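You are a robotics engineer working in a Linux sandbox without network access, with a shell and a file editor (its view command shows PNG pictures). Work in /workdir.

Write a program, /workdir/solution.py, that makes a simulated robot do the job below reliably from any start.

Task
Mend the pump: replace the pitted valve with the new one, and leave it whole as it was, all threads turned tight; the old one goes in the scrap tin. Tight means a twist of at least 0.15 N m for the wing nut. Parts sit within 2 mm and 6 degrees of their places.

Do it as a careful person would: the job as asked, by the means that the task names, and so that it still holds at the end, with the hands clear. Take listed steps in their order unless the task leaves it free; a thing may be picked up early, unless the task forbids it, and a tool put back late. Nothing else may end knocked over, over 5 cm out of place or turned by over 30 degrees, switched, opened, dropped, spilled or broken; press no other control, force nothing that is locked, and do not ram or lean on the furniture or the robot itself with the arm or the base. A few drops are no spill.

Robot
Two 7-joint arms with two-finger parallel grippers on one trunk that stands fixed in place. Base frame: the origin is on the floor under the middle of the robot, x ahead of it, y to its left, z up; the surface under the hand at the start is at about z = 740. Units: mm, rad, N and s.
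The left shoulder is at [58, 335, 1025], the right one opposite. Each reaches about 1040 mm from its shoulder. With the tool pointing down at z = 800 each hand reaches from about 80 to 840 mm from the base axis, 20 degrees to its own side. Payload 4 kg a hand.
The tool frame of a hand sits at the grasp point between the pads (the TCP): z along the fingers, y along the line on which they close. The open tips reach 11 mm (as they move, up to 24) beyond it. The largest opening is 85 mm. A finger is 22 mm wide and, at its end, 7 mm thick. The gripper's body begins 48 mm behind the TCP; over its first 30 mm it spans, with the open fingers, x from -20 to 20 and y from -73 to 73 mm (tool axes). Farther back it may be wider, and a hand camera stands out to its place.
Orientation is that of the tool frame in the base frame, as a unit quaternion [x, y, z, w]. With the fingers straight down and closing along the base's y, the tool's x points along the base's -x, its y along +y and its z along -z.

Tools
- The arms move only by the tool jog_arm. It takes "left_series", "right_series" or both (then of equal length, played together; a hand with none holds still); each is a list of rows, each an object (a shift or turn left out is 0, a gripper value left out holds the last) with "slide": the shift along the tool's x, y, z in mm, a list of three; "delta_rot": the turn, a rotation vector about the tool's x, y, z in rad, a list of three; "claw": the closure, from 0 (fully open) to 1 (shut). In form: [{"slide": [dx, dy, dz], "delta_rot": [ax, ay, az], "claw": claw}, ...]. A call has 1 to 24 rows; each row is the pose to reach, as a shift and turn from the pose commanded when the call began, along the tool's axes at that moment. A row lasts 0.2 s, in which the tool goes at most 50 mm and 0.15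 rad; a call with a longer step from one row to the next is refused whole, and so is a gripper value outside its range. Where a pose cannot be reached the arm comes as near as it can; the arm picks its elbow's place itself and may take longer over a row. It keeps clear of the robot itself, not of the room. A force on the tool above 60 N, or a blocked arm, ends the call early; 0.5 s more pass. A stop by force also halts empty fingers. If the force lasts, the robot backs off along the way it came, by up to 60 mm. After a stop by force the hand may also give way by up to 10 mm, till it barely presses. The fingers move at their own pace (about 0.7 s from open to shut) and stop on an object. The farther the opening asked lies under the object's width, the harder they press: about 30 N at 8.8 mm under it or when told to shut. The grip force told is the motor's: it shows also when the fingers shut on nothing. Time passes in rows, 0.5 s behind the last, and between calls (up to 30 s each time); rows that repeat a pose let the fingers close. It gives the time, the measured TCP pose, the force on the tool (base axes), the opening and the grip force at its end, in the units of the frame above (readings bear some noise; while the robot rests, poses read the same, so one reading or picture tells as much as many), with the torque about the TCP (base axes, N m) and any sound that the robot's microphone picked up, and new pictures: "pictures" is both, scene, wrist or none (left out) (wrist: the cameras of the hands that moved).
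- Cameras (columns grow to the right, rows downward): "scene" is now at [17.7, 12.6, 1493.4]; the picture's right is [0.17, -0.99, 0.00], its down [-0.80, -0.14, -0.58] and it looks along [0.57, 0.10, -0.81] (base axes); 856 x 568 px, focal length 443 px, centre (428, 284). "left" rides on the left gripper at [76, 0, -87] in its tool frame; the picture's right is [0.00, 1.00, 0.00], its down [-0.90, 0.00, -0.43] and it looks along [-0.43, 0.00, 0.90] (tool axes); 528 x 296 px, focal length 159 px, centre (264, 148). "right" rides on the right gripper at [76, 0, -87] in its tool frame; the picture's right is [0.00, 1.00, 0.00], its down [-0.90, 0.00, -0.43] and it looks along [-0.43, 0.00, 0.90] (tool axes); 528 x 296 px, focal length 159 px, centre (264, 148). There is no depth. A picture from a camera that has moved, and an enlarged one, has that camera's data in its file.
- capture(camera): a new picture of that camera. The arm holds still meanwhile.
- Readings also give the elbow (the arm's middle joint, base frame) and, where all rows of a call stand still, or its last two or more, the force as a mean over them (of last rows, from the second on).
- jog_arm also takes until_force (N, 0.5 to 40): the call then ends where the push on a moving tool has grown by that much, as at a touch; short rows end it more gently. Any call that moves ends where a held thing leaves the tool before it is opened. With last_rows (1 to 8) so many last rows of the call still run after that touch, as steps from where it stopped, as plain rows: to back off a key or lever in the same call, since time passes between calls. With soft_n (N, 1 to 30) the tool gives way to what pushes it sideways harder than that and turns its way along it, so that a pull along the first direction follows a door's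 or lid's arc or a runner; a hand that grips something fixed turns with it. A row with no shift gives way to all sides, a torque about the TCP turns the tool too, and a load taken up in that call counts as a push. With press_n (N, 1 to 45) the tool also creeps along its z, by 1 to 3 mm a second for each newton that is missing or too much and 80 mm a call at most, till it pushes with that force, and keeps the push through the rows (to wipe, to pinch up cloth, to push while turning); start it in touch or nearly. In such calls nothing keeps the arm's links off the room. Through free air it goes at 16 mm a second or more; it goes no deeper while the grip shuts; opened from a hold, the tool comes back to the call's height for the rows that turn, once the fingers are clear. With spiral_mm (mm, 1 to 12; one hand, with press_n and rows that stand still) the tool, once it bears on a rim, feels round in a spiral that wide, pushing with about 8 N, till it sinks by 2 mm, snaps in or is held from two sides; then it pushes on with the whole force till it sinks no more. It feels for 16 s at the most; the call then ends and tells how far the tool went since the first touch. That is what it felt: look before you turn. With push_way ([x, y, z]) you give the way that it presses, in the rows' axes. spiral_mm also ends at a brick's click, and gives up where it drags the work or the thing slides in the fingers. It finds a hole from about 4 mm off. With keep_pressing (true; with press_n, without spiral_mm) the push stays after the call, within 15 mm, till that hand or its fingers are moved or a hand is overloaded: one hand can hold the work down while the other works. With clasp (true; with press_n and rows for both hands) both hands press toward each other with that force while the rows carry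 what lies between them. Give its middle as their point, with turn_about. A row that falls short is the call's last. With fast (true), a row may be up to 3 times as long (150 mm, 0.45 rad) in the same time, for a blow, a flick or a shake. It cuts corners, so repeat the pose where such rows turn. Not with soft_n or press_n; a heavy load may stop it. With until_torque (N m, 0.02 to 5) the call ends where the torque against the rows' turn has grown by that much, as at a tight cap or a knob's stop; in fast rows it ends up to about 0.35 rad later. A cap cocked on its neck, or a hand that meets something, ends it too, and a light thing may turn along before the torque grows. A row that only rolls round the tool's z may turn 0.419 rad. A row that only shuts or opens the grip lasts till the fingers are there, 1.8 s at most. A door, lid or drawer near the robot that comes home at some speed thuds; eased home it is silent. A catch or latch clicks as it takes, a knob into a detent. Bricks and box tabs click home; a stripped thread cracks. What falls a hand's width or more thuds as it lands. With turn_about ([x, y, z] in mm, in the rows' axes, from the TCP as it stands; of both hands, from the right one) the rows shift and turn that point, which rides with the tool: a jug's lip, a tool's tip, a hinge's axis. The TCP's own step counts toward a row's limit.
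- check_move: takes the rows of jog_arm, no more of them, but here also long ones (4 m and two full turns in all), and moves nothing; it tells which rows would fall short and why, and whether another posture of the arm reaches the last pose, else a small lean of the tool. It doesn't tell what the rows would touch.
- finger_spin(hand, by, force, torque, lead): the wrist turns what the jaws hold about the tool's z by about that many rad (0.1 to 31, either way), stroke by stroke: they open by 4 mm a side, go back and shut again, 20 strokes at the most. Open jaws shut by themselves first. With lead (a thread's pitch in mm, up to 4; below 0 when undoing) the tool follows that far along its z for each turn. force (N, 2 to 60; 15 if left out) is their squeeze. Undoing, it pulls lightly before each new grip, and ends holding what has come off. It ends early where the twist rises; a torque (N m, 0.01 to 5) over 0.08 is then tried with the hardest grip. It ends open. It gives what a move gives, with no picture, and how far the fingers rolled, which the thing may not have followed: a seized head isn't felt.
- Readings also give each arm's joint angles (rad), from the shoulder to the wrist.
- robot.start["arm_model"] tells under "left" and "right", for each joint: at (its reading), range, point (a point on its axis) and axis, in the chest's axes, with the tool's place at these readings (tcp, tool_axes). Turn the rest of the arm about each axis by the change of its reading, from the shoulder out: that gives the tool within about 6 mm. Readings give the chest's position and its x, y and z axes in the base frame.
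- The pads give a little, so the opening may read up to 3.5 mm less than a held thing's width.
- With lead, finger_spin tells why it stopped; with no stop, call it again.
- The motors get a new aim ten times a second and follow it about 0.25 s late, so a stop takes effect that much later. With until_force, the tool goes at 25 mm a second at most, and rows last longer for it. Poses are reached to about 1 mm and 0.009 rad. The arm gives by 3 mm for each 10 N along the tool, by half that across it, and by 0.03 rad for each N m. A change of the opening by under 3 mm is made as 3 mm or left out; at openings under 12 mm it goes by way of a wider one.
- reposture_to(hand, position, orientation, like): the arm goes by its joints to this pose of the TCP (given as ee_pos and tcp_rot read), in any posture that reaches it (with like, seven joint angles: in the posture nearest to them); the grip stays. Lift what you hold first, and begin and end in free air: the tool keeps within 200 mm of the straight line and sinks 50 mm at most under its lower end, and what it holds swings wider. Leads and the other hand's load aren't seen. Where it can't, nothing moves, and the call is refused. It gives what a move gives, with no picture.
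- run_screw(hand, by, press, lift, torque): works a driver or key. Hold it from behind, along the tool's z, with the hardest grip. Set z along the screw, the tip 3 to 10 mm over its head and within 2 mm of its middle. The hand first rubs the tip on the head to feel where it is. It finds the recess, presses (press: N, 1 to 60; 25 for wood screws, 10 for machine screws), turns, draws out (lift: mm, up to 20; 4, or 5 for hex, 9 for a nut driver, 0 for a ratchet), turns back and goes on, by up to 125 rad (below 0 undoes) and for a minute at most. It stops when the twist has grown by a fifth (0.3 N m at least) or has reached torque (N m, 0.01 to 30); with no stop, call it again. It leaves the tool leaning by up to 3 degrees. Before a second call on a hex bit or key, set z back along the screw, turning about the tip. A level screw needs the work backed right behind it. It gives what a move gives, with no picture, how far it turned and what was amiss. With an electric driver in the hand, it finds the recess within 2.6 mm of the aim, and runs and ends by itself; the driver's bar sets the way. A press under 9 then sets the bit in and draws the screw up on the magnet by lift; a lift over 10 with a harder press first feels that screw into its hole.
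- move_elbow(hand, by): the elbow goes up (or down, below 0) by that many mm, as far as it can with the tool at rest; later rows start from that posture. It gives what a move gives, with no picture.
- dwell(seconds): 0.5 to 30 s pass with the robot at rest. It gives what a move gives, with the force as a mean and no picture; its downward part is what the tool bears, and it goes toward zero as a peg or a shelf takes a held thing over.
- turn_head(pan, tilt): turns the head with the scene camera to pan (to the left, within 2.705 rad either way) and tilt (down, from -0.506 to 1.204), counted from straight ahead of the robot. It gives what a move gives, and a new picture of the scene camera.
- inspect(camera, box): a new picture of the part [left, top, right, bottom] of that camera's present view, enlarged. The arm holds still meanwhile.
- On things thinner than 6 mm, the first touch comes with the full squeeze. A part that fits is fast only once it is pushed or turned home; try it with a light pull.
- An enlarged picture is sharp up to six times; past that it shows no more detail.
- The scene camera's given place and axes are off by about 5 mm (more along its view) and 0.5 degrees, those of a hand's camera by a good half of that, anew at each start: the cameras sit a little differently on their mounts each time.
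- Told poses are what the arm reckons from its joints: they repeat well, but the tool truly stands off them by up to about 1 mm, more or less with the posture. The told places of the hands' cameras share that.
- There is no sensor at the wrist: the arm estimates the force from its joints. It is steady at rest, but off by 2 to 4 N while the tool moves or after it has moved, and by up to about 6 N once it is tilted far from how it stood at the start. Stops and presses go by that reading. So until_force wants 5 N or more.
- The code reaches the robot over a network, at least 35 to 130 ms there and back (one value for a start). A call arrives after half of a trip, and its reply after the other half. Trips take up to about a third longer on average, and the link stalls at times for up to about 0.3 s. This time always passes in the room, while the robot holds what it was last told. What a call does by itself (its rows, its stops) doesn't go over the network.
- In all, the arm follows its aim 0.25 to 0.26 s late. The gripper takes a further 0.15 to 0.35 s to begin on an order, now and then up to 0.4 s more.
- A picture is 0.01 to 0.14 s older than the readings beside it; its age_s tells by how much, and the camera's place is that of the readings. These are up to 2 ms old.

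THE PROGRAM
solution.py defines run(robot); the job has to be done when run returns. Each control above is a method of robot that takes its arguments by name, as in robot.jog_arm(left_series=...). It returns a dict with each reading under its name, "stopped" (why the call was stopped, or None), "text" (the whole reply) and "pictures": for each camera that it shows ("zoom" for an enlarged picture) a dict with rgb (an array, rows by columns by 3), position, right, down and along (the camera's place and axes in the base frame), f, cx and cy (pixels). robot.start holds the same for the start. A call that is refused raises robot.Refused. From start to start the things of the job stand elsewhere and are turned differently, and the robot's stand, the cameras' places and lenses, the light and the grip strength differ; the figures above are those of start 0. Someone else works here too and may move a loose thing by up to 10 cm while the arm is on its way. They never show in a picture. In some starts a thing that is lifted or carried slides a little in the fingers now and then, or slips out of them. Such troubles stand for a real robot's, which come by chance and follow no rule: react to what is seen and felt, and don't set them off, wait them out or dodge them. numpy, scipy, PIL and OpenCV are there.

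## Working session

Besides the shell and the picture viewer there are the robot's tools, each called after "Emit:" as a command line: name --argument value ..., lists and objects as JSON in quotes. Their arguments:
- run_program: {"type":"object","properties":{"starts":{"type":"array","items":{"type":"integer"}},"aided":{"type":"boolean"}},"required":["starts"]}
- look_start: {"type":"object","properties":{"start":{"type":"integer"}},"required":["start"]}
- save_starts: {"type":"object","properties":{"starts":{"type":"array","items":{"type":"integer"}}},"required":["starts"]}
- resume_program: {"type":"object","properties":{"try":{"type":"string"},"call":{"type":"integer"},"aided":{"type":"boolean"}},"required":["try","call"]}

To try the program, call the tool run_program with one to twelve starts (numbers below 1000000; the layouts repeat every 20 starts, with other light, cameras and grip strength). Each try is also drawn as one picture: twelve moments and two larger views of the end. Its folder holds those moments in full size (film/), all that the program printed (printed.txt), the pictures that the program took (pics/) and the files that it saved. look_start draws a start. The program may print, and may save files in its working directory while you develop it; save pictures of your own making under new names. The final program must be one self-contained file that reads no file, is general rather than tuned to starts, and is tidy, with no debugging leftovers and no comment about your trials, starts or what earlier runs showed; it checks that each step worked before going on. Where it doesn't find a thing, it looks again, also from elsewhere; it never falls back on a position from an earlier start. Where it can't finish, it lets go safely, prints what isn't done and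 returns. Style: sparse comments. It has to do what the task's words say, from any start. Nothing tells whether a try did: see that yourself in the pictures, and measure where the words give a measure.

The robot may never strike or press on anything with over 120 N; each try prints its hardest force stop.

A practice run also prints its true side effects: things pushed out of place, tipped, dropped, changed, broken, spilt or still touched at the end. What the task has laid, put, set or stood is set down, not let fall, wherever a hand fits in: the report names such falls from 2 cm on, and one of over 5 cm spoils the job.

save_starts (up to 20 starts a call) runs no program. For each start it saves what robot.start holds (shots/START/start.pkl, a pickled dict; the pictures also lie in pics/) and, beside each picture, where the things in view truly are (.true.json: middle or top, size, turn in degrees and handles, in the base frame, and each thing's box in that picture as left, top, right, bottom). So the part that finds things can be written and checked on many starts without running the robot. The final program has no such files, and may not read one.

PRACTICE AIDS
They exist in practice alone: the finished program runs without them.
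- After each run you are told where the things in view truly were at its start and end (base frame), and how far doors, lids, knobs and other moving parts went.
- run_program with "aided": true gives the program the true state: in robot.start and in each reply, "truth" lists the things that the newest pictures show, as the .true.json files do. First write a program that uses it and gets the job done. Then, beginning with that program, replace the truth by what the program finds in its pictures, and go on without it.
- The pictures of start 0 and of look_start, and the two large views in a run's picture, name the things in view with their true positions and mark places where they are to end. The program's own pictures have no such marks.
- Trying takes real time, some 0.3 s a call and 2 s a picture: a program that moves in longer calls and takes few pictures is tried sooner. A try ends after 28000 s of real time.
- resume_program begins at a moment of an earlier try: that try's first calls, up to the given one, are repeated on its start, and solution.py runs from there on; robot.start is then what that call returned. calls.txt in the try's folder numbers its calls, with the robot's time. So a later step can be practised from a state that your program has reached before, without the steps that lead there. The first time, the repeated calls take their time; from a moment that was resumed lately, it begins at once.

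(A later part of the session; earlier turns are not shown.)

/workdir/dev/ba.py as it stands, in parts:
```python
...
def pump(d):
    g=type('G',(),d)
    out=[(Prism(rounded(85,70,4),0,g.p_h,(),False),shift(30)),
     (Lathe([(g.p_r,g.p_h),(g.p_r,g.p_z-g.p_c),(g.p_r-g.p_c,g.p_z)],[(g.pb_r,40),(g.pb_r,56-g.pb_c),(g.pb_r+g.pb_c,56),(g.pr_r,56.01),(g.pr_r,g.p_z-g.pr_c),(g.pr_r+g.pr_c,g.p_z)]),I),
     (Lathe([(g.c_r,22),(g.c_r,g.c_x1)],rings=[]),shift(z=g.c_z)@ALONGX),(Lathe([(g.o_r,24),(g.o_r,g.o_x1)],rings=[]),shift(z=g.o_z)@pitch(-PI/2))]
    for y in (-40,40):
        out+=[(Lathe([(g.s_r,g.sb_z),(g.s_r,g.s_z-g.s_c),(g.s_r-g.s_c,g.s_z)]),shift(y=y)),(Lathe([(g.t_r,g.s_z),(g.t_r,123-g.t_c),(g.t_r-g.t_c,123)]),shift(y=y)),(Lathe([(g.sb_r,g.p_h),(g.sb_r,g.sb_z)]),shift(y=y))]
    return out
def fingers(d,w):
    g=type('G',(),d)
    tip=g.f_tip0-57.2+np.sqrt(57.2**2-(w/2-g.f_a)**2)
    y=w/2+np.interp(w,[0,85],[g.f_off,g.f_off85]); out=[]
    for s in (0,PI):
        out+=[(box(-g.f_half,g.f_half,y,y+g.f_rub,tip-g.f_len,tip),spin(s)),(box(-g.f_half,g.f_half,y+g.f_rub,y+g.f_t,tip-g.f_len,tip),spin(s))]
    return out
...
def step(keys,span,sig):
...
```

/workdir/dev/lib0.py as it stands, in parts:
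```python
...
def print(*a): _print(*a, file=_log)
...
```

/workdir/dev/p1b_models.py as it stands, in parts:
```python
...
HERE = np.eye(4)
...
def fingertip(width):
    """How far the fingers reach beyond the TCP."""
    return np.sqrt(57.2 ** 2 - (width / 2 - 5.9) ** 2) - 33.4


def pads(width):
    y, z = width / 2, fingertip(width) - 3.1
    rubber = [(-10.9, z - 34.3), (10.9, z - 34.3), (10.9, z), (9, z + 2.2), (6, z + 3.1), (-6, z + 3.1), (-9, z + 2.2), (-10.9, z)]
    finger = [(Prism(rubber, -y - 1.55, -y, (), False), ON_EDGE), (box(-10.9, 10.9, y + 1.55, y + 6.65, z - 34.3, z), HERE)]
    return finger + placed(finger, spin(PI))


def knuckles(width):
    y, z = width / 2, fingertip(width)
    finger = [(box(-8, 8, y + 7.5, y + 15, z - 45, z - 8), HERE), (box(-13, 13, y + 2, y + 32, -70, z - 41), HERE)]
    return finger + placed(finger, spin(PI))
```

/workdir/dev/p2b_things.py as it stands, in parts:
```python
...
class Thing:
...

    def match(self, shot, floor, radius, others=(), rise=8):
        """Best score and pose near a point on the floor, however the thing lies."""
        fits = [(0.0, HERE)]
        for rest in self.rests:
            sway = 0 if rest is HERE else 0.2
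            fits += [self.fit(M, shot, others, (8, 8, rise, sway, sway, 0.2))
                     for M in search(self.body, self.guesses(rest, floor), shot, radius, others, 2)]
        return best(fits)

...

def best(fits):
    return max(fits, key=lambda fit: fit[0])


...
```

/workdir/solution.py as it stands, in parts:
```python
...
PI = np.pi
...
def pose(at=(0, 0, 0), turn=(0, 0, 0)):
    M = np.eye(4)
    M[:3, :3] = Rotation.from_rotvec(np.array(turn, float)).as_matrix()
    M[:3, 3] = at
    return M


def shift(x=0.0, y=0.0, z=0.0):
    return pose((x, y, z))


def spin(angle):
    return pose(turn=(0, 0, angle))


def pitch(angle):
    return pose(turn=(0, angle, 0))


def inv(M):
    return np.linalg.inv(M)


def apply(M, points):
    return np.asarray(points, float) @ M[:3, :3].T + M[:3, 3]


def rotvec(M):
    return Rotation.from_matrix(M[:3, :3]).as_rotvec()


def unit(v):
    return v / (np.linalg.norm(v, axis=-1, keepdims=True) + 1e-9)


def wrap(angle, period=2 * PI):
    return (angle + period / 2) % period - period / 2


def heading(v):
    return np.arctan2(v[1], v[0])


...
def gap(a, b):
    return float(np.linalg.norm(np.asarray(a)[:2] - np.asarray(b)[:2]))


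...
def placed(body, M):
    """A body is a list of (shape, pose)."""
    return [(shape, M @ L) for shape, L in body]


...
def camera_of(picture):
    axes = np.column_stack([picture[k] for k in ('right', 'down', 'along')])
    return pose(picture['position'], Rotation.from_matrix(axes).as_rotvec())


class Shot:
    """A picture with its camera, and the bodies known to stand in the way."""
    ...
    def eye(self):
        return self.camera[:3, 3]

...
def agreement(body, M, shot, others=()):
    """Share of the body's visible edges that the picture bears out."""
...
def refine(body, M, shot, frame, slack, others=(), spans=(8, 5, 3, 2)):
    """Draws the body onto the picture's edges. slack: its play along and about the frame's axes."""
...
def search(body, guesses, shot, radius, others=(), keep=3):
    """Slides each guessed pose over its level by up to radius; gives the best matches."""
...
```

```bash
cd /workdir; cat dev/lib0.py dev/e6.py dev/e7.py dev/e8.py dev/e9.py | cut -c1-220
```

```text
import numpy as np, cv2, json, pickle, time
from scipy.spatial.transform import Rotation as Rot

DOWN = np.diag([-1.0, 1.0, -1.0])
def rz(a): return Rot.from_rotvec([0, 0, a]).as_matrix()
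def ry(a): return Rot.from_rotvec([0, a, 0]).as_matrix()
def proj(p, X):
    d = np.asarray(X, float) - p['position']
    z = d @ p['along']
    return np.stack([p['cx'] + p['f'] * (d @ p['right']) / z, p['cy'] + p['f'] * (d @ p['down']) / z], -1)

SHOTS = []
_log = open('log.txt', 'w', buffering=1)
np.set_printoptions(suppress=True, precision=3, linewidth=200)
_print = print
def print(*a): _print(*a, file=_log)
def show(r, *names): print([(t['name'], t['centre'], t['yaw'], t['tilt']) for t in r['truth'] if any(n in t['name'] for n in names)])
def roll(A, a, **kw):
    n = int(np.ceil(abs(a) / 0.41))
    return A.jog([dict(delta_rot=[0, 0, a * (i + 1) / n]) for i in range(n)], **kw)

class Arm:
    def __init__(s, robot, side):
        s.robot, s.side = robot, side
        s.take(robot.start)
        s.cam0 = robot.start['pictures'].get(side) if robot.start.get('pictures') else None
    def take(s, r):
        s.r = r
        s.p = np.array(r[s.side + '_ee_pos'], float)
        s.R = Rot.from_quat(r[s.side + '_tcp_rot']).as_matrix()
        s.w = r[s.side + '_gripper_width']
        s.q = r[s.side + '_joint angles']
        return r
    def say(s, tag=''):
        r = s.r
        k = s.side
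        print(tag, 't', r['time'], 'p', s.p, 'rv', np.round(Rot.from_matrix(s.R @ DOWN).as_rotvec(), 3), 'w', s.w, 'g', r[k + '_grasp_force'], 'F', r[k + '_force'], 'M', r[k + '_moment'], 'q7', s.q[6], 'stop', str(r['sto
        extra = [l for l in r['text'].split('\n') if not l.startswith(('left_', 'right_', 'time', 'chest', 'head', 'left joints', 'right joints', 'stopped'))]
        if extra: print('    ', extra)
    def jog(s, rows, **kw):
        return s.take(s.robot.jog_arm(**{s.side + '_series': rows}, **kw))
    def go(s, p, R=None, claw=None, step=35, turn=0.14, **kw):
        R = s.R if R is None else R
        while True:
            d = s.R.T @ (np.asarray(p, float) - s.p)
            rv = Rot.from_matrix(s.R.T @ R).as_rotvec()
            n = int(max(1, np.ceil(np.linalg.norm(d) / step), np.ceil(np.linalg.norm(rv) / turn)))
            rows = [dict(slide=list(d * (i + 1) / n), delta_rot=list(rv * (i + 1) / n)) for i in range(min(n, 24))]
            if claw is not None:
                for r in rows: r['claw'] = claw
            r = s.jog(rows, **kw)
            if n <= 24 or r['stopped']: return r
    def fine(s, p, R):
        s.go(p, R)
        if np.linalg.norm(s.p - p) > 0.3: s.go(p, R)
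    def grip(s, w):
        return s.jog([dict(claw=float(np.clip(1 - w / 85, 0, 1)))])
    def zoom(s, X, half, tag=''):
        cam = dict(position=s.p + s.R @ [76, 0, -87], right=s.R @ [0, 1, 0], down=s.R @ [-.902, 0, -.431], along=s.R @ [-.431, 0, .902], f=s.f, cx=264, cy=148)
        u, v = proj(cam, X)
        hw, hh = half, half * 296 / 528
        u = np.clip(u, hw, 528 - hw); v = np.clip(v, hh, 296 - hh)
        r = s.robot.inspect(camera=s.side, box=[int(u - hw), int(v - hh), int(u + hw), int(v + hh)])
        pic = r['pictures']['zoom']
        SHOTS.append(dict(tag=tag, side=s.side, pic=pic, p=s.p.copy(), R=s.R.copy(), w=s.w, truth=r.get('truth')))
        return pic
def dump():
    pickle.dump(SHOTS, open('shots.pkl', 'wb'))
def things(r, name):
    return [t for t in r['truth'] if t['name'] == name]
def run(robot):
    L, R = Arm(robot, 'left'), Arm(robot, 'right')
    L.f = 159.3
    Y = rz(np.pi / 2) @ DOWN
    def rel(d, n=1, hold=0, **kw):
        p0 = L.p.copy()
        t = Y.T @ np.array(d, float)
        L.jog([dict(slide=list(t * min(i + 1, n) / n)) for i in range(n + hold)], **kw)
        rel.c += d
        print('cmd', d, n, hold, 'moved', L.p - p0, 'err', L.p - rel.c, 'rot', Rot.from_matrix(L.R @ Y.T).as_rotvec() * 1000, L.r['left_force'])
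    L.go([515, 0, 940], Y)
    rel.c = np.array([515., 0, 940])
    rel([0, 0, 0]); rel([0, 0, -20], 2); rel([0, 0, 0], 1, 3)
    for d in [.3, .3, .3, -.3, -.3, -.3, -.6, -.6, .6, .6, 1, -1]: rel([d, 0, 0])
    for d in [.3, .3, -.3, -.3, -.6, .6, 1, -1]: rel([0, d, 0])
    for n in [1, 2, 5, 10]:
        rel([0, 0, 20], n); rel([0, 0, -20], n)
    rel([0, 0, 20], 2)
    for k in range(2):
        rel([-60, 30, 0], 2); rel([60, -30, 0], 2); rel([0, 0, -20], 4); rel([0, 0, 20], 2)
    for k in range(3):
        L.go([515, 0, 908], Y); L.say('closing in')
    L.jog([dict(slide=[0, 0, 3 * i]) for i in range(1, 10)], until_force=8); L.say('bar down')
    show(L.r, 'bar')
    assert L.p[2] < 887
    L.grip(44)
    L.go(L.p + [0, 0, 45], Y)
    L.go([430, -110, 930], rz(0.6) @ DOWN)
    L.go([430, -110, 930], rz(-0.4) @ DOWN)
    L.fine([430, -110, 781.5], rz(-0.4) @ DOWN)
    L.grip(0); L.say('nut')
    L.go([430, -110, 930])
    L.go([515, -40, 930])
    roll(L, -2 * np.pi)
    L.fine([515, -40, 909], L.R)
    L.jog([dict(slide=[0, 0, 2 * i]) for i in range(1, 6)], until_force=6); L.say('nut touches')
    for k in range(9):
        n = 16
        L.jog([dict(delta_rot=[0, 0, 2 * np.pi * (i + 1) / n]) for i in range(n)], until_torque=0.3, press_n=5); L.say('turned')
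        if L.r['stopped']: break
        if k < 2:
            z0 = L.p[2]
            L.jog([dict(slide=[0, 0, -5])]); L.say('pulled')
            L.jog([dict(slide=[0, 0, 4])])
        L.grip(44)
        roll(L, -2 * np.pi)
        L.grip(0); L.say('regrip')
    L.zoom([515, -40, 885], 44, 'nut on stud'); show(L.r, 'nut', 'feed')
    for k in range(6):
        roll(L, 0.03); L.say('more')
    L.grip(44)
    L.zoom([515, -40, 885], 44, 'nut on stud'); show(L.r, 'nut', 'feed')
    dump()
def run(robot):
    L, R = Arm(robot, 'left'), Arm(robot, 'right')
    L.f = 159.3
    Y = rz(np.pi / 2) @ DOWN
    L.zoom([515, 0, 875], 100, 'bar stuck')
    L.zoom([515, -40, 875], 44, 'bar stuck')
    dump()
    for r in [0.6, 1.2, 2.0]:
        for d in [(r, 0), (-r, r), (-r, -r), (r, -r), (0, r)]:
            L.jog([dict(slide=[d[0], d[1], 0])] * 2, press_n=8); L.say('wiggle %s' % (d,))
        if L.p[2] < 887: break
    show(L.r, 'bar')
    assert L.p[2] < 887
    L.grip(44)
    L.go(L.p + [0, 0, 45], Y)
    L.go([430, -110, 930], rz(0.6) @ DOWN)
    L.go([430, -110, 930], rz(-0.4) @ DOWN)
    L.fine([430, -110, 781.5], rz(-0.4) @ DOWN)
    L.grip(0); L.say('nut')
    L.go([430, -110, 930])
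    L.go([515, -40, 930])
    roll(L, -2 * np.pi)
    L.fine([515, -40, 909], L.R)
    L.jog([dict(slide=[0, 0, 2 * i]) for i in range(1, 6)], until_force=6); L.say('nut touches')
    for k in range(9):
        n = 16
        L.jog([dict(delta_rot=[0, 0, 2 * np.pi * (i + 1) / n]) for i in range(n)], until_torque=0.3, press_n=5); L.say('turned')
        if L.r['stopped']: break
        if k < 2:
            z0 = L.p[2]
            L.jog([dict(slide=[0, 0, -5])]); L.say('pulled')
            L.jog([dict(slide=[0, 0, 4])])
        L.grip(44)
        roll(L, -2 * np.pi)
        L.grip(0); L.say('regrip')
    L.zoom([515, -40, 885], 44, 'nut on stud'); show(L.r, 'nut', 'feed')
    for k in range(6):
        roll(L, 0.03); L.say('more')
    L.grip(44)
    L.zoom([515, -40, 885], 44, 'nut on stud'); show(L.r, 'nut', 'feed')
    dump()
def run(robot):
    L, R = Arm(robot, 'left'), Arm(robot, 'right')
    L.f = 159.3
    L.jog([dict(slide=[0, 0, -6])])
    yaw = np.arctan2(-L.R[0, 1], L.R[1, 1]); print('yaw', yaw)
    roll(L, -np.pi + 0.0 * yaw) if False else None
    a = 3.9
    for k in range(9):
        L.jog([dict(claw=1, slide=[0, 0, 1.25 * a / 6.28])]); L.say('regrip')
        roll(L, a, until_torque=0.35); L.say('turned')
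        if L.r['stopped']: break
        L.grip(44)
        a = 2 * np.pi
        roll(L, -a)
    print(L.r['text'])
    L.zoom([515, -40, 885], 44, 'nut on stud'); show(L.r, 'nut', 'feed')
    for k in range(10):
        L.take(robot.dwell(seconds=0.5)); L.say('rest')
        roll(L, 0.015); L.say('more')
    L.grip(44); L.say('open')
    L.zoom([515, -40, 885], 44, 'nut on stud'); show(L.r, 'nut', 'feed')
    dump()
def yawof(A): return np.arctan2(-A.R[0, 1], A.R[1, 1])
def run(robot):
    L, R = Arm(robot, 'left'), Arm(robot, 'right')
    L.f = 159.3
    def rep(tag):
        r = robot.capture(camera='left')
        print(tag, 'yaw %.3f' % yawof(L), 'Mz', L.r['left_moment'][2], 'w', L.w, [(t['yaw']) for t in r['truth'] if t['name'] in ('wing nut', 'feed pump')], L.r['stopped'], [l for l in L.r['text'].split('\n') if 'sound' 
    def slow(a, n, **kw):
        L.jog([dict(delta_rot=[0, 0, a * (i + 1) / n]) for i in range(n)], **kw)
    L.grip(0); rep('grip')
    for k in range(8):
        slow(-0.02, 1); print('back', '%.3f' % yawof(L), L.r['left_moment'][2])
    rep('undone')
    slow(-0.5, 4); rep('undone')
    for tq in [0.25, 0.4, 0.55, 0.7]:
        slow(1.0, 24, until_torque=tq); rep('tq %.2f' % tq)
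    for k in range(10):
        slow(0.03, 1); print('on', '%.3f' % yawof(L), L.r['left_moment'][2])
    rep('on')
    for k in range(12):
        slow(-0.02, 1); print('back', '%.3f' % yawof(L), L.r['left_moment'][2])
    rep('undone')
```

View /workdir/start0/pics/000_scene.png

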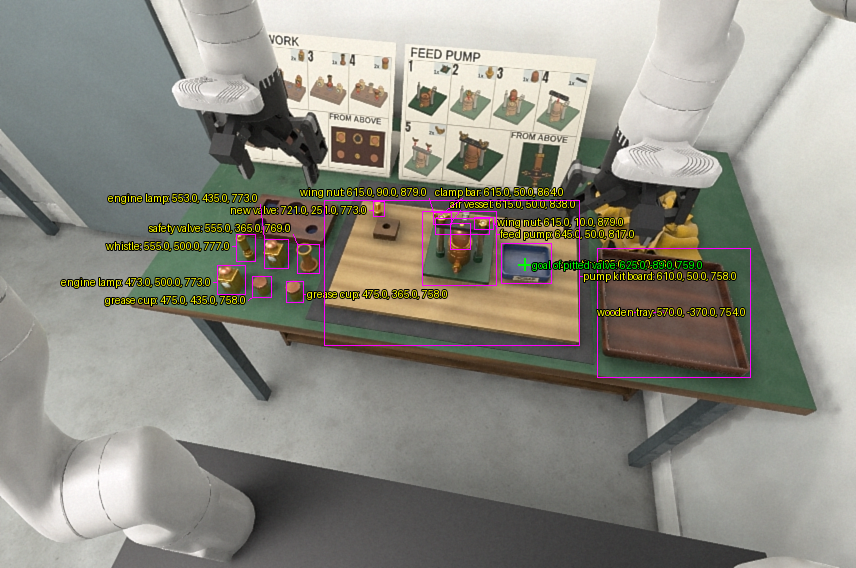

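```bash
cd /workdir; cat > /tmp/r.py <<'E'
import json,numpy as np
for n in range(20):
    T={t['name']:t for t in json.load(open('/workdir/shots/%d/pics/000_scene.true.json'%n))['things']}
    P=np.array(T['clamp bar']['centre']); V=np.array(T['new valve']['centre']) if 'new valve' in T else np.zeros(3)
    K=[t for k,t in T.items() if 'tin' in k.split()]
    K=np.array(K[0].get('top',K[0].get('centre'))) if K else np.zeros(3)
    d=lambda p,s:int(np.hypot(p[0]-58,p[1]-335*s))
    print(n,'pump',P[:2],d(P,1),d(P,-1),'valve',(V-P)[:2],V[2],d(V,1),'tin',(K-P)[:2],d(K,1),d(K,-1), [t['yaw'] for t in json.load(open('/workdir/shots/%d/pics/000_scene.true.json'%n))['things'] if t['name']=='wing nut'])
E
python3 /tmp/r.py; cat runs/015_start1/log.txt | head -60; tail -30 runs/014_start1/log.txt | cut -c1-200
```

```text
0 pump [615.  50.] 625 677 valve [106. 201.] 773.0 668 tin [  10. -139.] 708 618 [-90.0, -90.0]
1 pump [515.   0.] 566 566 valve [ 50. 121.] 773.0 550 tin [  65. -175.] 729 545 [-90.0, -90.0]
2 pump [465.   0.] 527 527 valve [-16. 229.] 773.0 405 tin [  65. -175.] 694 498 [-90.0, -90.0]
3 pump [ 465. -100.] 595 469 valve [119. 155.] 773.0 595 tin [  65. -175.] 771 475 [-90.0, -90.0]
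4 pump [665. -50.] 718 670 valve [-65. 108.] 773.0 608 tin [  65. -175.] 874 680 [-90.0, -90.0]
5 pump [ 565. -100.] 668 558 valve [-74. 104.] 773.0 545 tin [  65. -175.] 836 575 [-90.0, -90.0]
6 pump [515.   0.] 566 566 valve [104. 282.] 754.0 563 tin [  65. -175.] 729 545 [-90.0, -90.0]
7 pump [ 565. -100.] 668 558 valve [-12. 171.] 767.0 561 tin [  10. -139.] 772 525 [-90.0, -90.0]
8 pump [665.  50.] 670 718 valve [-85.  10.] 773.0 590 tin [  65. -175.] 814 704 [-90.0, -90.0]
9 pump [465.  50.] 496 560 valve [-17. 232.] 773.0 393 tin [  65. -175.] 659 516 [-90.0, -90.0]
10 pump [565.  50.] 581 636 valve [139.  98.] 773.0 672 tin [  65. -175.] 734 609 [-90.0, -90.0]
11 pump [465. -50.] 560 496 valve [ -1. 197.] 773.0 447 tin [  65. -175.] 732 484 [-90.0, -90.0]
12 pump [465.  50.] 496 560 valve [-92.  -3.] 773.0 426 tin [  65. -175.] 659 516 [-90.0, -90.0]
13 pump [465.  50.] 496 560 valve [153. 179.] 761.0 569 tin [  65. -175.] 659 516 [-90.0, -90.0]
14 pump [515. 100.] 513 630 valve [-55. 125.] 773.0 416 tin [  65. -175.] 663 583 [-90.0, -90.0]
15 pump [ 565. -100.] 668 558 valve [ 13. 128.] 773.0 603 tin [  65. -175.] 836 575 [-90.0, -90.0]
16 pump [465. -50.] 560 496 valve [122. 184.] 767.0 565 tin [  65. -175.] 732 484 [-90.0, -90.0]
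17 pump [ 515. -100.] 630 513 valve [118. 230.] 773.0 610 tin [  65. -175.] 802 525 [-90.0, -90.0]
18 pump [565.   0.] 607 607 valve [ 31. 102.] 773.0 586 tin [  65. -175.] 766 593 [-90.0, -90.0]
19 pump [515.  50.] 538 597 valve [-34. 130.] 773.0 450 tin [  65. -175.] 695 562 [-90.0, -90.0]
grip yaw -1.347 Mz 0.24 w 15.9 [157.0, 131.0, -90.0] None []
back -1.337 0.12
back -1.323 -0.21
back -1.300 -0.29
back -1.277 -0.23
back -1.264 -0.21
back -1.240 -0.16
back -1.218 -0.29
back -1.198 -0.22
undone yaw -1.198 Mz -0.22 w 15.9 [157.0, 131.0, -90.0] None []
undone yaw -0.698 Mz -0.13 w 15.6 [157.0, 132.0, -90.0] None []
tq 0.25 yaw -0.711 Mz -0.17 w 15.6 [157.0, 132.0, -90.0] stopped in row 2 (left hand): the torque grew by the amount asked; the commanded pose is now the measured one []
tq 0.40 yaw -1.211 Mz -0.18 w 15.9 [157.0, 132.0, -90.0] stopped in row 13 (left hand): the torque grew by the amount asked; the commanded pose is now the measured one []
tq 0.55 yaw -1.353 Mz -0.05 w 15.9 [157.0, 130.0, -90.0] stopped in row 5 (left hand): the torque grew by the amount asked; the commanded pose is now the measured one []
tq 0.70 yaw -1.402 Mz -0.12 w 15.9 [157.0, 127.0, -90.0] stopped in row 3 (left hand): the torque grew by the amount asked; the commanded pose is now the measured one []
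on -1.412 0.48
on -1.442 0.48
on -1.472 0.57
on -1.499 0.52
on -1.526 0.7
on -1.551 0.69
on -1.588 0.67
on -1.616 0.8
on -1.644 0.92
on -1.673 0.8
on yaw -1.673 Mz 0.8 w 16.5 [157.0, 114.0, -90.0] None []
back -1.670 0.31
back -1.657 0.14
back -1.639 -0.15
back -1.625 -0.21
back -1.605 -0.27
back -1.582 -0.21
back -1.568 -0.27
back -1.545 -0.29
back -1.523 -0.26
back -1.506 -0.32
back -1.487 -0.26
back -1.463 -0.3
undone yaw -1.463 Mz -0.3 w 15.9 [157.0, 114.0, -90.0] None []
right_joint angles: [-1.134, 0.223, -1.208, 1.583, 0.209, 1.48, 3.058]
right_elbow: [88.1, -413.0, 1436.0]
left joints allow a turn about the tool's z of: [6.109, -1.047]
chest position: [-0.2, 0.1, 1025.0]
chest axes: [[1.0, 0.0, 0.0], [0.0, 1.0, 0.0], [0.0, 0.0, 1.0]]
head pan, tilt: [0.042, 0.915]
stopped in row 3 (left hand): the torque grew by the amount asked; the commanded pose is now the measured one
[('wing nut', [430.0, 130.0, 765.0], 157.0, 0), ('wing nut', [515.0, -40.0, 879.0], 135.0, 0), ('feed pump', [545.0, 0.0, 817.0], -90.0, 0)]
rest t 658.9 p [515.1 -39.7 893.9] rv [ 0.006  0.    -1.208] w 15.9 g 42.4 F [-0.6, 0.8, 0.9] M [0.01, -0.25, -0.26] q7 -2.196 stop None
more t 659.7 p [515.1 -39.7 893.9] rv [ 0.006  0.    -1.21 ] w 15.9 g 43.1 F [0.1, -0.3, 0.8] M [-0.01, -0.12, 0.05] q7 -2.194 stop None
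rest t 660.8 p [515.1 -39.7 893.9] rv [ 0.006  0.    -1.211] w 15.9 g 42.9 F [0.0, -0.3, 0.9] M [-0.02, -0.3, 0.01] q7 -2.192 stop None
more t 661.6 p [515.1 -39.7 893.9] rv [ 0.006  0.    -1.223] w 15.9 g 42.4 F [-0.6, -0.3, 1.1] M [-0.18, -0.18, 0.05] q7 -2.182 stop None
rest t 662.7 p [515.1 -39.7 893.9] rv [ 0.004  0.    -1.227] w 15.9 g 42.7 F [-0.5, -0.2, 1.0] M [-0.15, -0.17, 0.07] q7 -2.178 stop None
more t 663.5 p [515.1 -39.8 893.9] rv [ 0.004  0.    -1.237] w 15.9 g 42.9 F [-0.4, -0.3, 0.7] M [-0.08, -0.14, 0.14] q7 -2.169 stop None
rest t 664.6 p [515.1 -39.8 893.9] rv [ 0.004  0.    -1.24 ] w 15.9 g 42.9 F [-0.3, -0.2, 0.6] M [-0.12, -0.18, 0.14] q7 -2.166 stop None
more t 665.4 p [515.1 -39.9 893.9] rv [ 0.006  0.    -1.253] w 15.9 g 42.7 F [-0.4, -0.8, 0.6] M [-0.02, -0.17, 0.3] q7 -2.155 stop None
rest t 666.5 p [515.1 -39.9 893.9] rv [ 0.006  0.    -1.257] w 15.9 g 42.9 F [-0.5, -0.6, 1.0] M [0.01, 0.1, 0.12] q7 -2.152 stop None
more t 667.3 p [515.1 -39.9 893.9] rv [ 0.009  0.002 -1.264] w 15.9 g 42.8 F [-1.5, -0.2, 1.4] M [0.08, -0.33, 0.25] q7 -2.147 stop None
rest t 668.4 p [515.1 -39.9 893.9] rv [ 0.009  0.    -1.27 ] w 15.9 g 42.5 F [-0.9, -0.6, 1.5] M [0.07, 0.08, 0.1] q7 -2.143 stop None
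more t 669.2 p [515.1 -39.9 893.9] rv [ 0.009  0.    -1.281] w 15.9 g 42.8 F [-0.4, -0.6, 0.4] M [-0.04, -0.13, 0.38] q7 -2.133 stop None
rest t 670.3 p [515.1 -39.9 893.9] rv [ 0.009  0.    -1.287] w 15.9 g 42.7 F [-0.9, -0.3, 0.5] M [-0.04, -0.23, 0.25] q7 -2.128 stop None
more t 671.1 p [515.1 -39.9 893.9] rv [ 0.009  0.    -1.291] w 15.9 g 42.5 F [-0.4, -0.2, 0.4] M [-0.16, -0.26, 0.36] q7 -2.124 stop None
rest t 672.2 p [515.1 -39.9 893.8] rv [ 0.009  0.    -1.299] w 15.9 g 42.5 F [-1.2, -0.2, 1.3] M [0.19, -0.18, 0.2] q7 -2.117 stop None
more t 673.0 p [515.1 -39.9 893.8] rv [ 0.009  0.    -1.31 ] w 15.9 g 43.1 F [-1.5, -0.1, 1.4] M [-0.02, -0.25, 0.44] q7 -2.108 stop None
rest t 674.1 p [515.  -39.9 893.8] rv [ 0.011  0.002 -1.317] w 15.9 g 42.1 F [0.3, 0.0, 0.6] M [0.0, -0.14, 0.16] q7 -2.101 stop None
more t 675.0 p [515.  -39.9 893.8] rv [ 0.013  0.    -1.321] w 15.9 g 42.8 F [0.0, -0.4, 0.5] M [-0.03, -0.04, 0.18] q7 -2.098 stop None
rest t 676.0 p [515.  -39.9 893.8] rv [ 0.013  0.    -1.324] w 15.9 g 43.1 F [0.1, 0.1, 0.4] M [-0.22, -0.12, 0.23] q7 -2.094 stop None
more t 676.9 p [515.  -39.9 893.8] rv [ 0.013  0.    -1.337] w 15.9 g 43.2 F [-0.1, 0.2, 0.5] M [-0.24, -0.17, 0.47] q7 -2.084 stop None
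open t 678.1 p [515.  -39.9 893.8] rv [ 0.013  0.    -1.355] w 44.4 g 0.1 F [-0.9, 0.8, 0.8] M [-0.06, -0.27, -0.05] q7 -2.066 stop None
[('wing nut', [430.0, 130.0, 765.0], 157.0, 0), ('wing nut', [515.0, -40.0, 879.0], 131.0, 0), ('feed pump', [545.0, 0.0, 817.0], -90.0, 0)]
```

```bash
cd /workdir; python3 - <<'E'
import re
p='dev/p2b_things.py'; s=open(p).read()
s=s.replace('''    def match(self, shot, floor, radius, others=(), rise=8):''','''    def follow(self, shot, radius, others, slack):
        """Best score and pose near the one that it had."""
        return best([self.fit(M, shot, others, slack)
                     for M in [self.pose] + search(self.body, [self.pose], shot, radius, others)])

    def match(self, shot, floor, radius, others=(), rise=8):''')
s=s.replace('''def best(fits):''','''class Part(Thing):
    """seat: its pose in the pump. grasp: the TCP's height over its foot, its width there, and the opening for it."""

    def __init__(self, name, body, tint, seat, grasp, period=0.0, lies=()):
        super().__init__(name, body, tint, period, lies)
        self.seat, self.seated, self.rise = seat, True, 0.0
        self.height, self.width, self.opening = grasp


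def best(fits):''')
open(p,'w').write(s)

p='dev/p1b_models.py'; s=open(p).read()
s+='''
def clearance(T, width, points):
    """Distance from the gripper and its camera at T to the nearest of the points."""
    y, P = width / 2, apply(inv(T), points)
    blocks = [(-11, 11, y + 15, -18, fingertip(width)), (-13, 13, y + 32, -40, -18), (-20, 20, 50 + 0.54 * y, -78, -40),
              (-45, 45, 50, -350, -78), (45, 100, 22, -125, -80)]
    return min(np.linalg.norm(P - np.clip(P, (x0, -y, z0), (x1, y, z1)), axis=1).min() for x0, x1, y, z0, z1 in blocks)

'''
open(p,'w').write(s)
E
cat > dev/p3_hand.py <<'E'
# ---------------------------------------------------------------- the arms

REACH = 730
WRIST = 309.5


class Trouble(Exception):
    """A step did not work out."""


def tool(at, yaw, lean=0.0):
    """Fingers down, turned by yaw; a lean above 0 lifts the camera and tips the wrist toward the yaw's heading."""
    return pose(at) @ spin(yaw) @ pitch(PI + lean)


def row(step, width=None):
    out = {'slide': step[:3, 3].tolist(), 'delta_rot': rotvec(step).tolist()}
    return out if width is None else {**out, 'claw': 1 - width / 85}


def around(middle, half):
    return middle + half * np.vstack([np.eye(3), -np.eye(3)])


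def zoom(robot, name, camera, lens, points):
    """Enlarges the part of the camera's view that holds these points."""
    P = apply(inv(camera), points)
    size = np.array(lens['rgb'].shape[1::-1])
    uv = size / 2 + lens['f'] * P[:, :2] / np.maximum(P[:, 2:], 10)
    low, high = uv.min(0), uv.max(0)
    half = size / 2 * np.clip(((high - low) / size).max(), 1 / 6, 1)
    middle = np.clip((low + high) / 2, half, size - half)
    return robot.inspect(camera=name, box=[int(round(v)) for v in (*(middle - half), *(middle + half))])['pictures']['zoom']


class Hand:
    def __init__(self, robot, side):
        self.robot, self.side, self.sign = robot, side, 1 if side == 'left' else -1
        self.shoulder = np.array(robot.start['chest position']) + (58, 335 * self.sign, 0)
        self.home = np.array([380.0, 400 * self.sign, 1050])
        self.mid_yaw, self.across = 2.65 * self.sign, PI / 2 * self.sign
        self.read(robot.start)
        self.aim = self.at
        self.lens = robot.start['pictures'][side]
        self.mount = inv(self.at) @ camera_of(self.lens)
        self.calibrated = False
        self.part = self.hold = None

    def read(self, reply):
        def value(name):
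            return reply[f'{self.side}_{name}']
        self.at = pose(value('ee_pos'), Rotation.from_quat(value('tcp_rot')).as_rotvec())
        self.width, self.force, self.twist = value('gripper_width'), np.array(value('force')), value('moment')[2]
        self.stopped = reply['stopped']

    @property
    def place(self):
        return self.aim[:3, 3].copy()

    @property
    def yaw(self):
        return self.wound(heading(self.aim[:3, 1]) - PI / 2)

    @property
    def lean(self):
        return np.arctan2(self.aim[2, 0], -self.aim[2, 2])

    def wound(self, yaw):
        """The same heading, counted within the wrist's range."""
        return self.mid_yaw + wrap(yaw - self.mid_yaw)

    def can_turn_to(self, yaw):
        return -0.2 <= yaw * self.sign <= 5.4

    def stretch(self, T):
        """Spare reach at this tool pose."""
        return REACH - np.linalg.norm(apply(T, (0, 0, -WRIST)) - self.shoulder)

    def way_up(self, at, top):
        """Straight up from a point as far as the arm reaches, then on toward the shoulder."""
        out, span = (at - self.shoulder) * (1, 1, 0), gap(at, self.shoulder)
        ceiling = self.shoulder[2] - WRIST + np.sqrt(max(REACH ** 2 - span ** 2, 0))
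        spare = np.sqrt(REACH ** 2 - (top + WRIST - self.shoulder[2]) ** 2) - span
        return [np.append(at[:2], max(at[2], min(top, ceiling))), np.append(at[:2], top) + unit(out) * min(spare, 0)]

    def play(self, rows, touching=False, **options):
        """Runs the rows. Their base, the commanded pose, is never told, so it is tracked here."""
        self.read(self.robot.jog_arm(**{self.side + '_series': rows}, **options))
        last = rows[-1]
        self.aim = self.aim @ pose(last.get('slide', (0, 0, 0)), last.get('delta_rot', (0, 0, 0)))
        off = inv(self.aim) @ self.at
        if self.stopped or (not touching and np.linalg.norm(off[:3, 3]) > 3):
            self.aim = self.at
        elif not touching:
            trust = min(0.2 + np.linalg.norm(last.get('slide', 0)) / 400, 0.7)
            self.aim = self.aim @ pose(trust * off[:3, 3], 0.25 * rotvec(off))
        if self.part and self.width < 4:
            part = self.drop()
            raise Trouble(f'the {part.name} slipped out of the fingers')
        return not self.stopped

    def trace(self, path, width=None, **options):
        return all(self.play([row(inv(self.aim) @ T, width) for T in path[k:k + 22]], **options)
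                   for k in range(0, len(path), 22))

    def go(self, at=None, yaw=None, lean=None, width=None, step=40, **options):
        start = np.array([*self.place, self.yaw, self.lean])
        end = np.array([*(start[:3] if at is None else at), start[3] if yaw is None else yaw,
                        start[4] if lean is None else lean])
        n = int(max(np.linalg.norm((end - start)[:3]) / step, np.hypot(*(end - start)[3:]) / 0.13)) + 1
        return self.trace([tool(s[:3], *s[3:]) for s in np.linspace(start, end, n + 1)[1:]], width, **options)

    def move(self, at=None, yaw=None, lean=None, width=None):
        """A move through free air."""
        if not self.go(at, yaw, lean, width) or (at is not None and np.linalg.norm(self.at[:3, 3] - at) > 8):
            raise Trouble(f'the {self.side} arm did not get through')

    def feel(self, at, enough=0.0, force=6, step=5):
        """Goes toward a point till it meets something, and gives the way left. A stop counts once it repeats."""
        way = unit(at - self.place)
        left = (at - self.at[:3, 3]) @ way
        for _ in range(4):
            through = self.go(at, step=step, until_force=force, touching=True)
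            before, left = left, (at - self.at[:3, 3]) @ way
            if through or left < enough or before - left < 1:
                break
        return left

    def roll(self, angle, step=0.4, **options):
        """Turns anticlockwise, seen from above, about the tool's own axis."""
        turns = np.linspace(0, angle, int(abs(angle) / step) + 2)[1:]
        return self.play([{'delta_rot': [0, 0, -a]} for a in turns], touching=True, **options)

    def swing(self, angle, point, **options):
        """Turns about the upright through a point."""
        turns = np.linspace(0, angle, int(abs(angle) / 0.14) + 2)[1:]
        return self.trace([pose(point) @ spin(a) @ pose(-point) @ self.aim for a in turns], touching=True, **options)

    def grip(self, width):
        self.play([{'claw': 1 - width / 85}], touching=True)

    def clasp(self, part):
        self.part, self.hold = part, inv(self.at) @ part.pose
        self.hold[1, 3] -= apply(self.hold, part.middle)[1]
        part.pose, part.seated = None, False

    def drop(self):
        """Notes that the part is no longer held."""
        part, self.part = self.part, None
        part.pose = self.at @ self.hold
        return part

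    def look(self, points, past_part=True):
        picture = zoom(self.robot, self.side, self.at @ self.mount, self.lens, points)
        screens = pads(self.width) + knuckles(self.width)
        if self.part and past_part:
            screens += placed(self.part.body, self.hold)
        return Shot(picture, self.at @ self.mount, placed(screens, self.at))

    def calibrate(self):
        """Finds how the camera sits on its mount, from the open fingers."""
        body, others = pads(self.width), knuckles(self.width)
        shot = self.look(apply(self.at, [(11, y * (self.width / 2 + 14), z) for y in (-1, 1) for z in (-20, 20)]))
        shot.screens = []
        fits = [(0.0, HERE)]
        for M in search(body, [self.at @ shift(z=z) for z in (-5, 0, 5)], shot, 10, placed(others, self.at)):
            M = refine(body, M, shot, shot.camera, (5, 5, 5, 0.005, 0.005, 0.005), placed(others, M), (10, 7, 5, 3, 2, 2))
            fits.append((agreement(body, M, shot, placed(others, M)), M))
        score, M = best(fits)
        if score > 0.55:
            self.mount, self.calibrated = inv(M) @ shot.camera, True

    def check_hold(self):
        """Finds how the part sits in the fingers now."""
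        part, M = self.part, self.at @ self.hold
        shot = self.look(apply(M, part.points * 1.15), past_part=False)
        frame = self.at @ shift(*apply(self.hold, part.middle))

        def fit(M, tip):
            M = refine(part.body, M, shot, frame, (4, 0.4, 4, 0.004, tip, 0.004), spans=(12, 8, 5, 3, 2))
            return agreement(part.body, M, shot), M

        def moved(x, z, a):
            return frame @ shift(x, 0, z) @ pitch(a) @ inv(frame) @ M

        score, found = best([fit(M, 0.003), fit(moved(0, 3, 0), 0.003)])
        tipped = fit(found, 0.2)
        if score < 0.6:
            tipped = best([tipped] + [fit(moved(x, z, a), 0.2) for x in (-4, 0, 4) for z in (0, 6) for a in (-0.2, 0, 0.2)])
        if tipped[0] > score + 0.04:
            score, found = tipped
        if score > 0.4:
            self.hold = inv(self.at) @ found
        return score > 0.4


E
```

```text
(no output)
```

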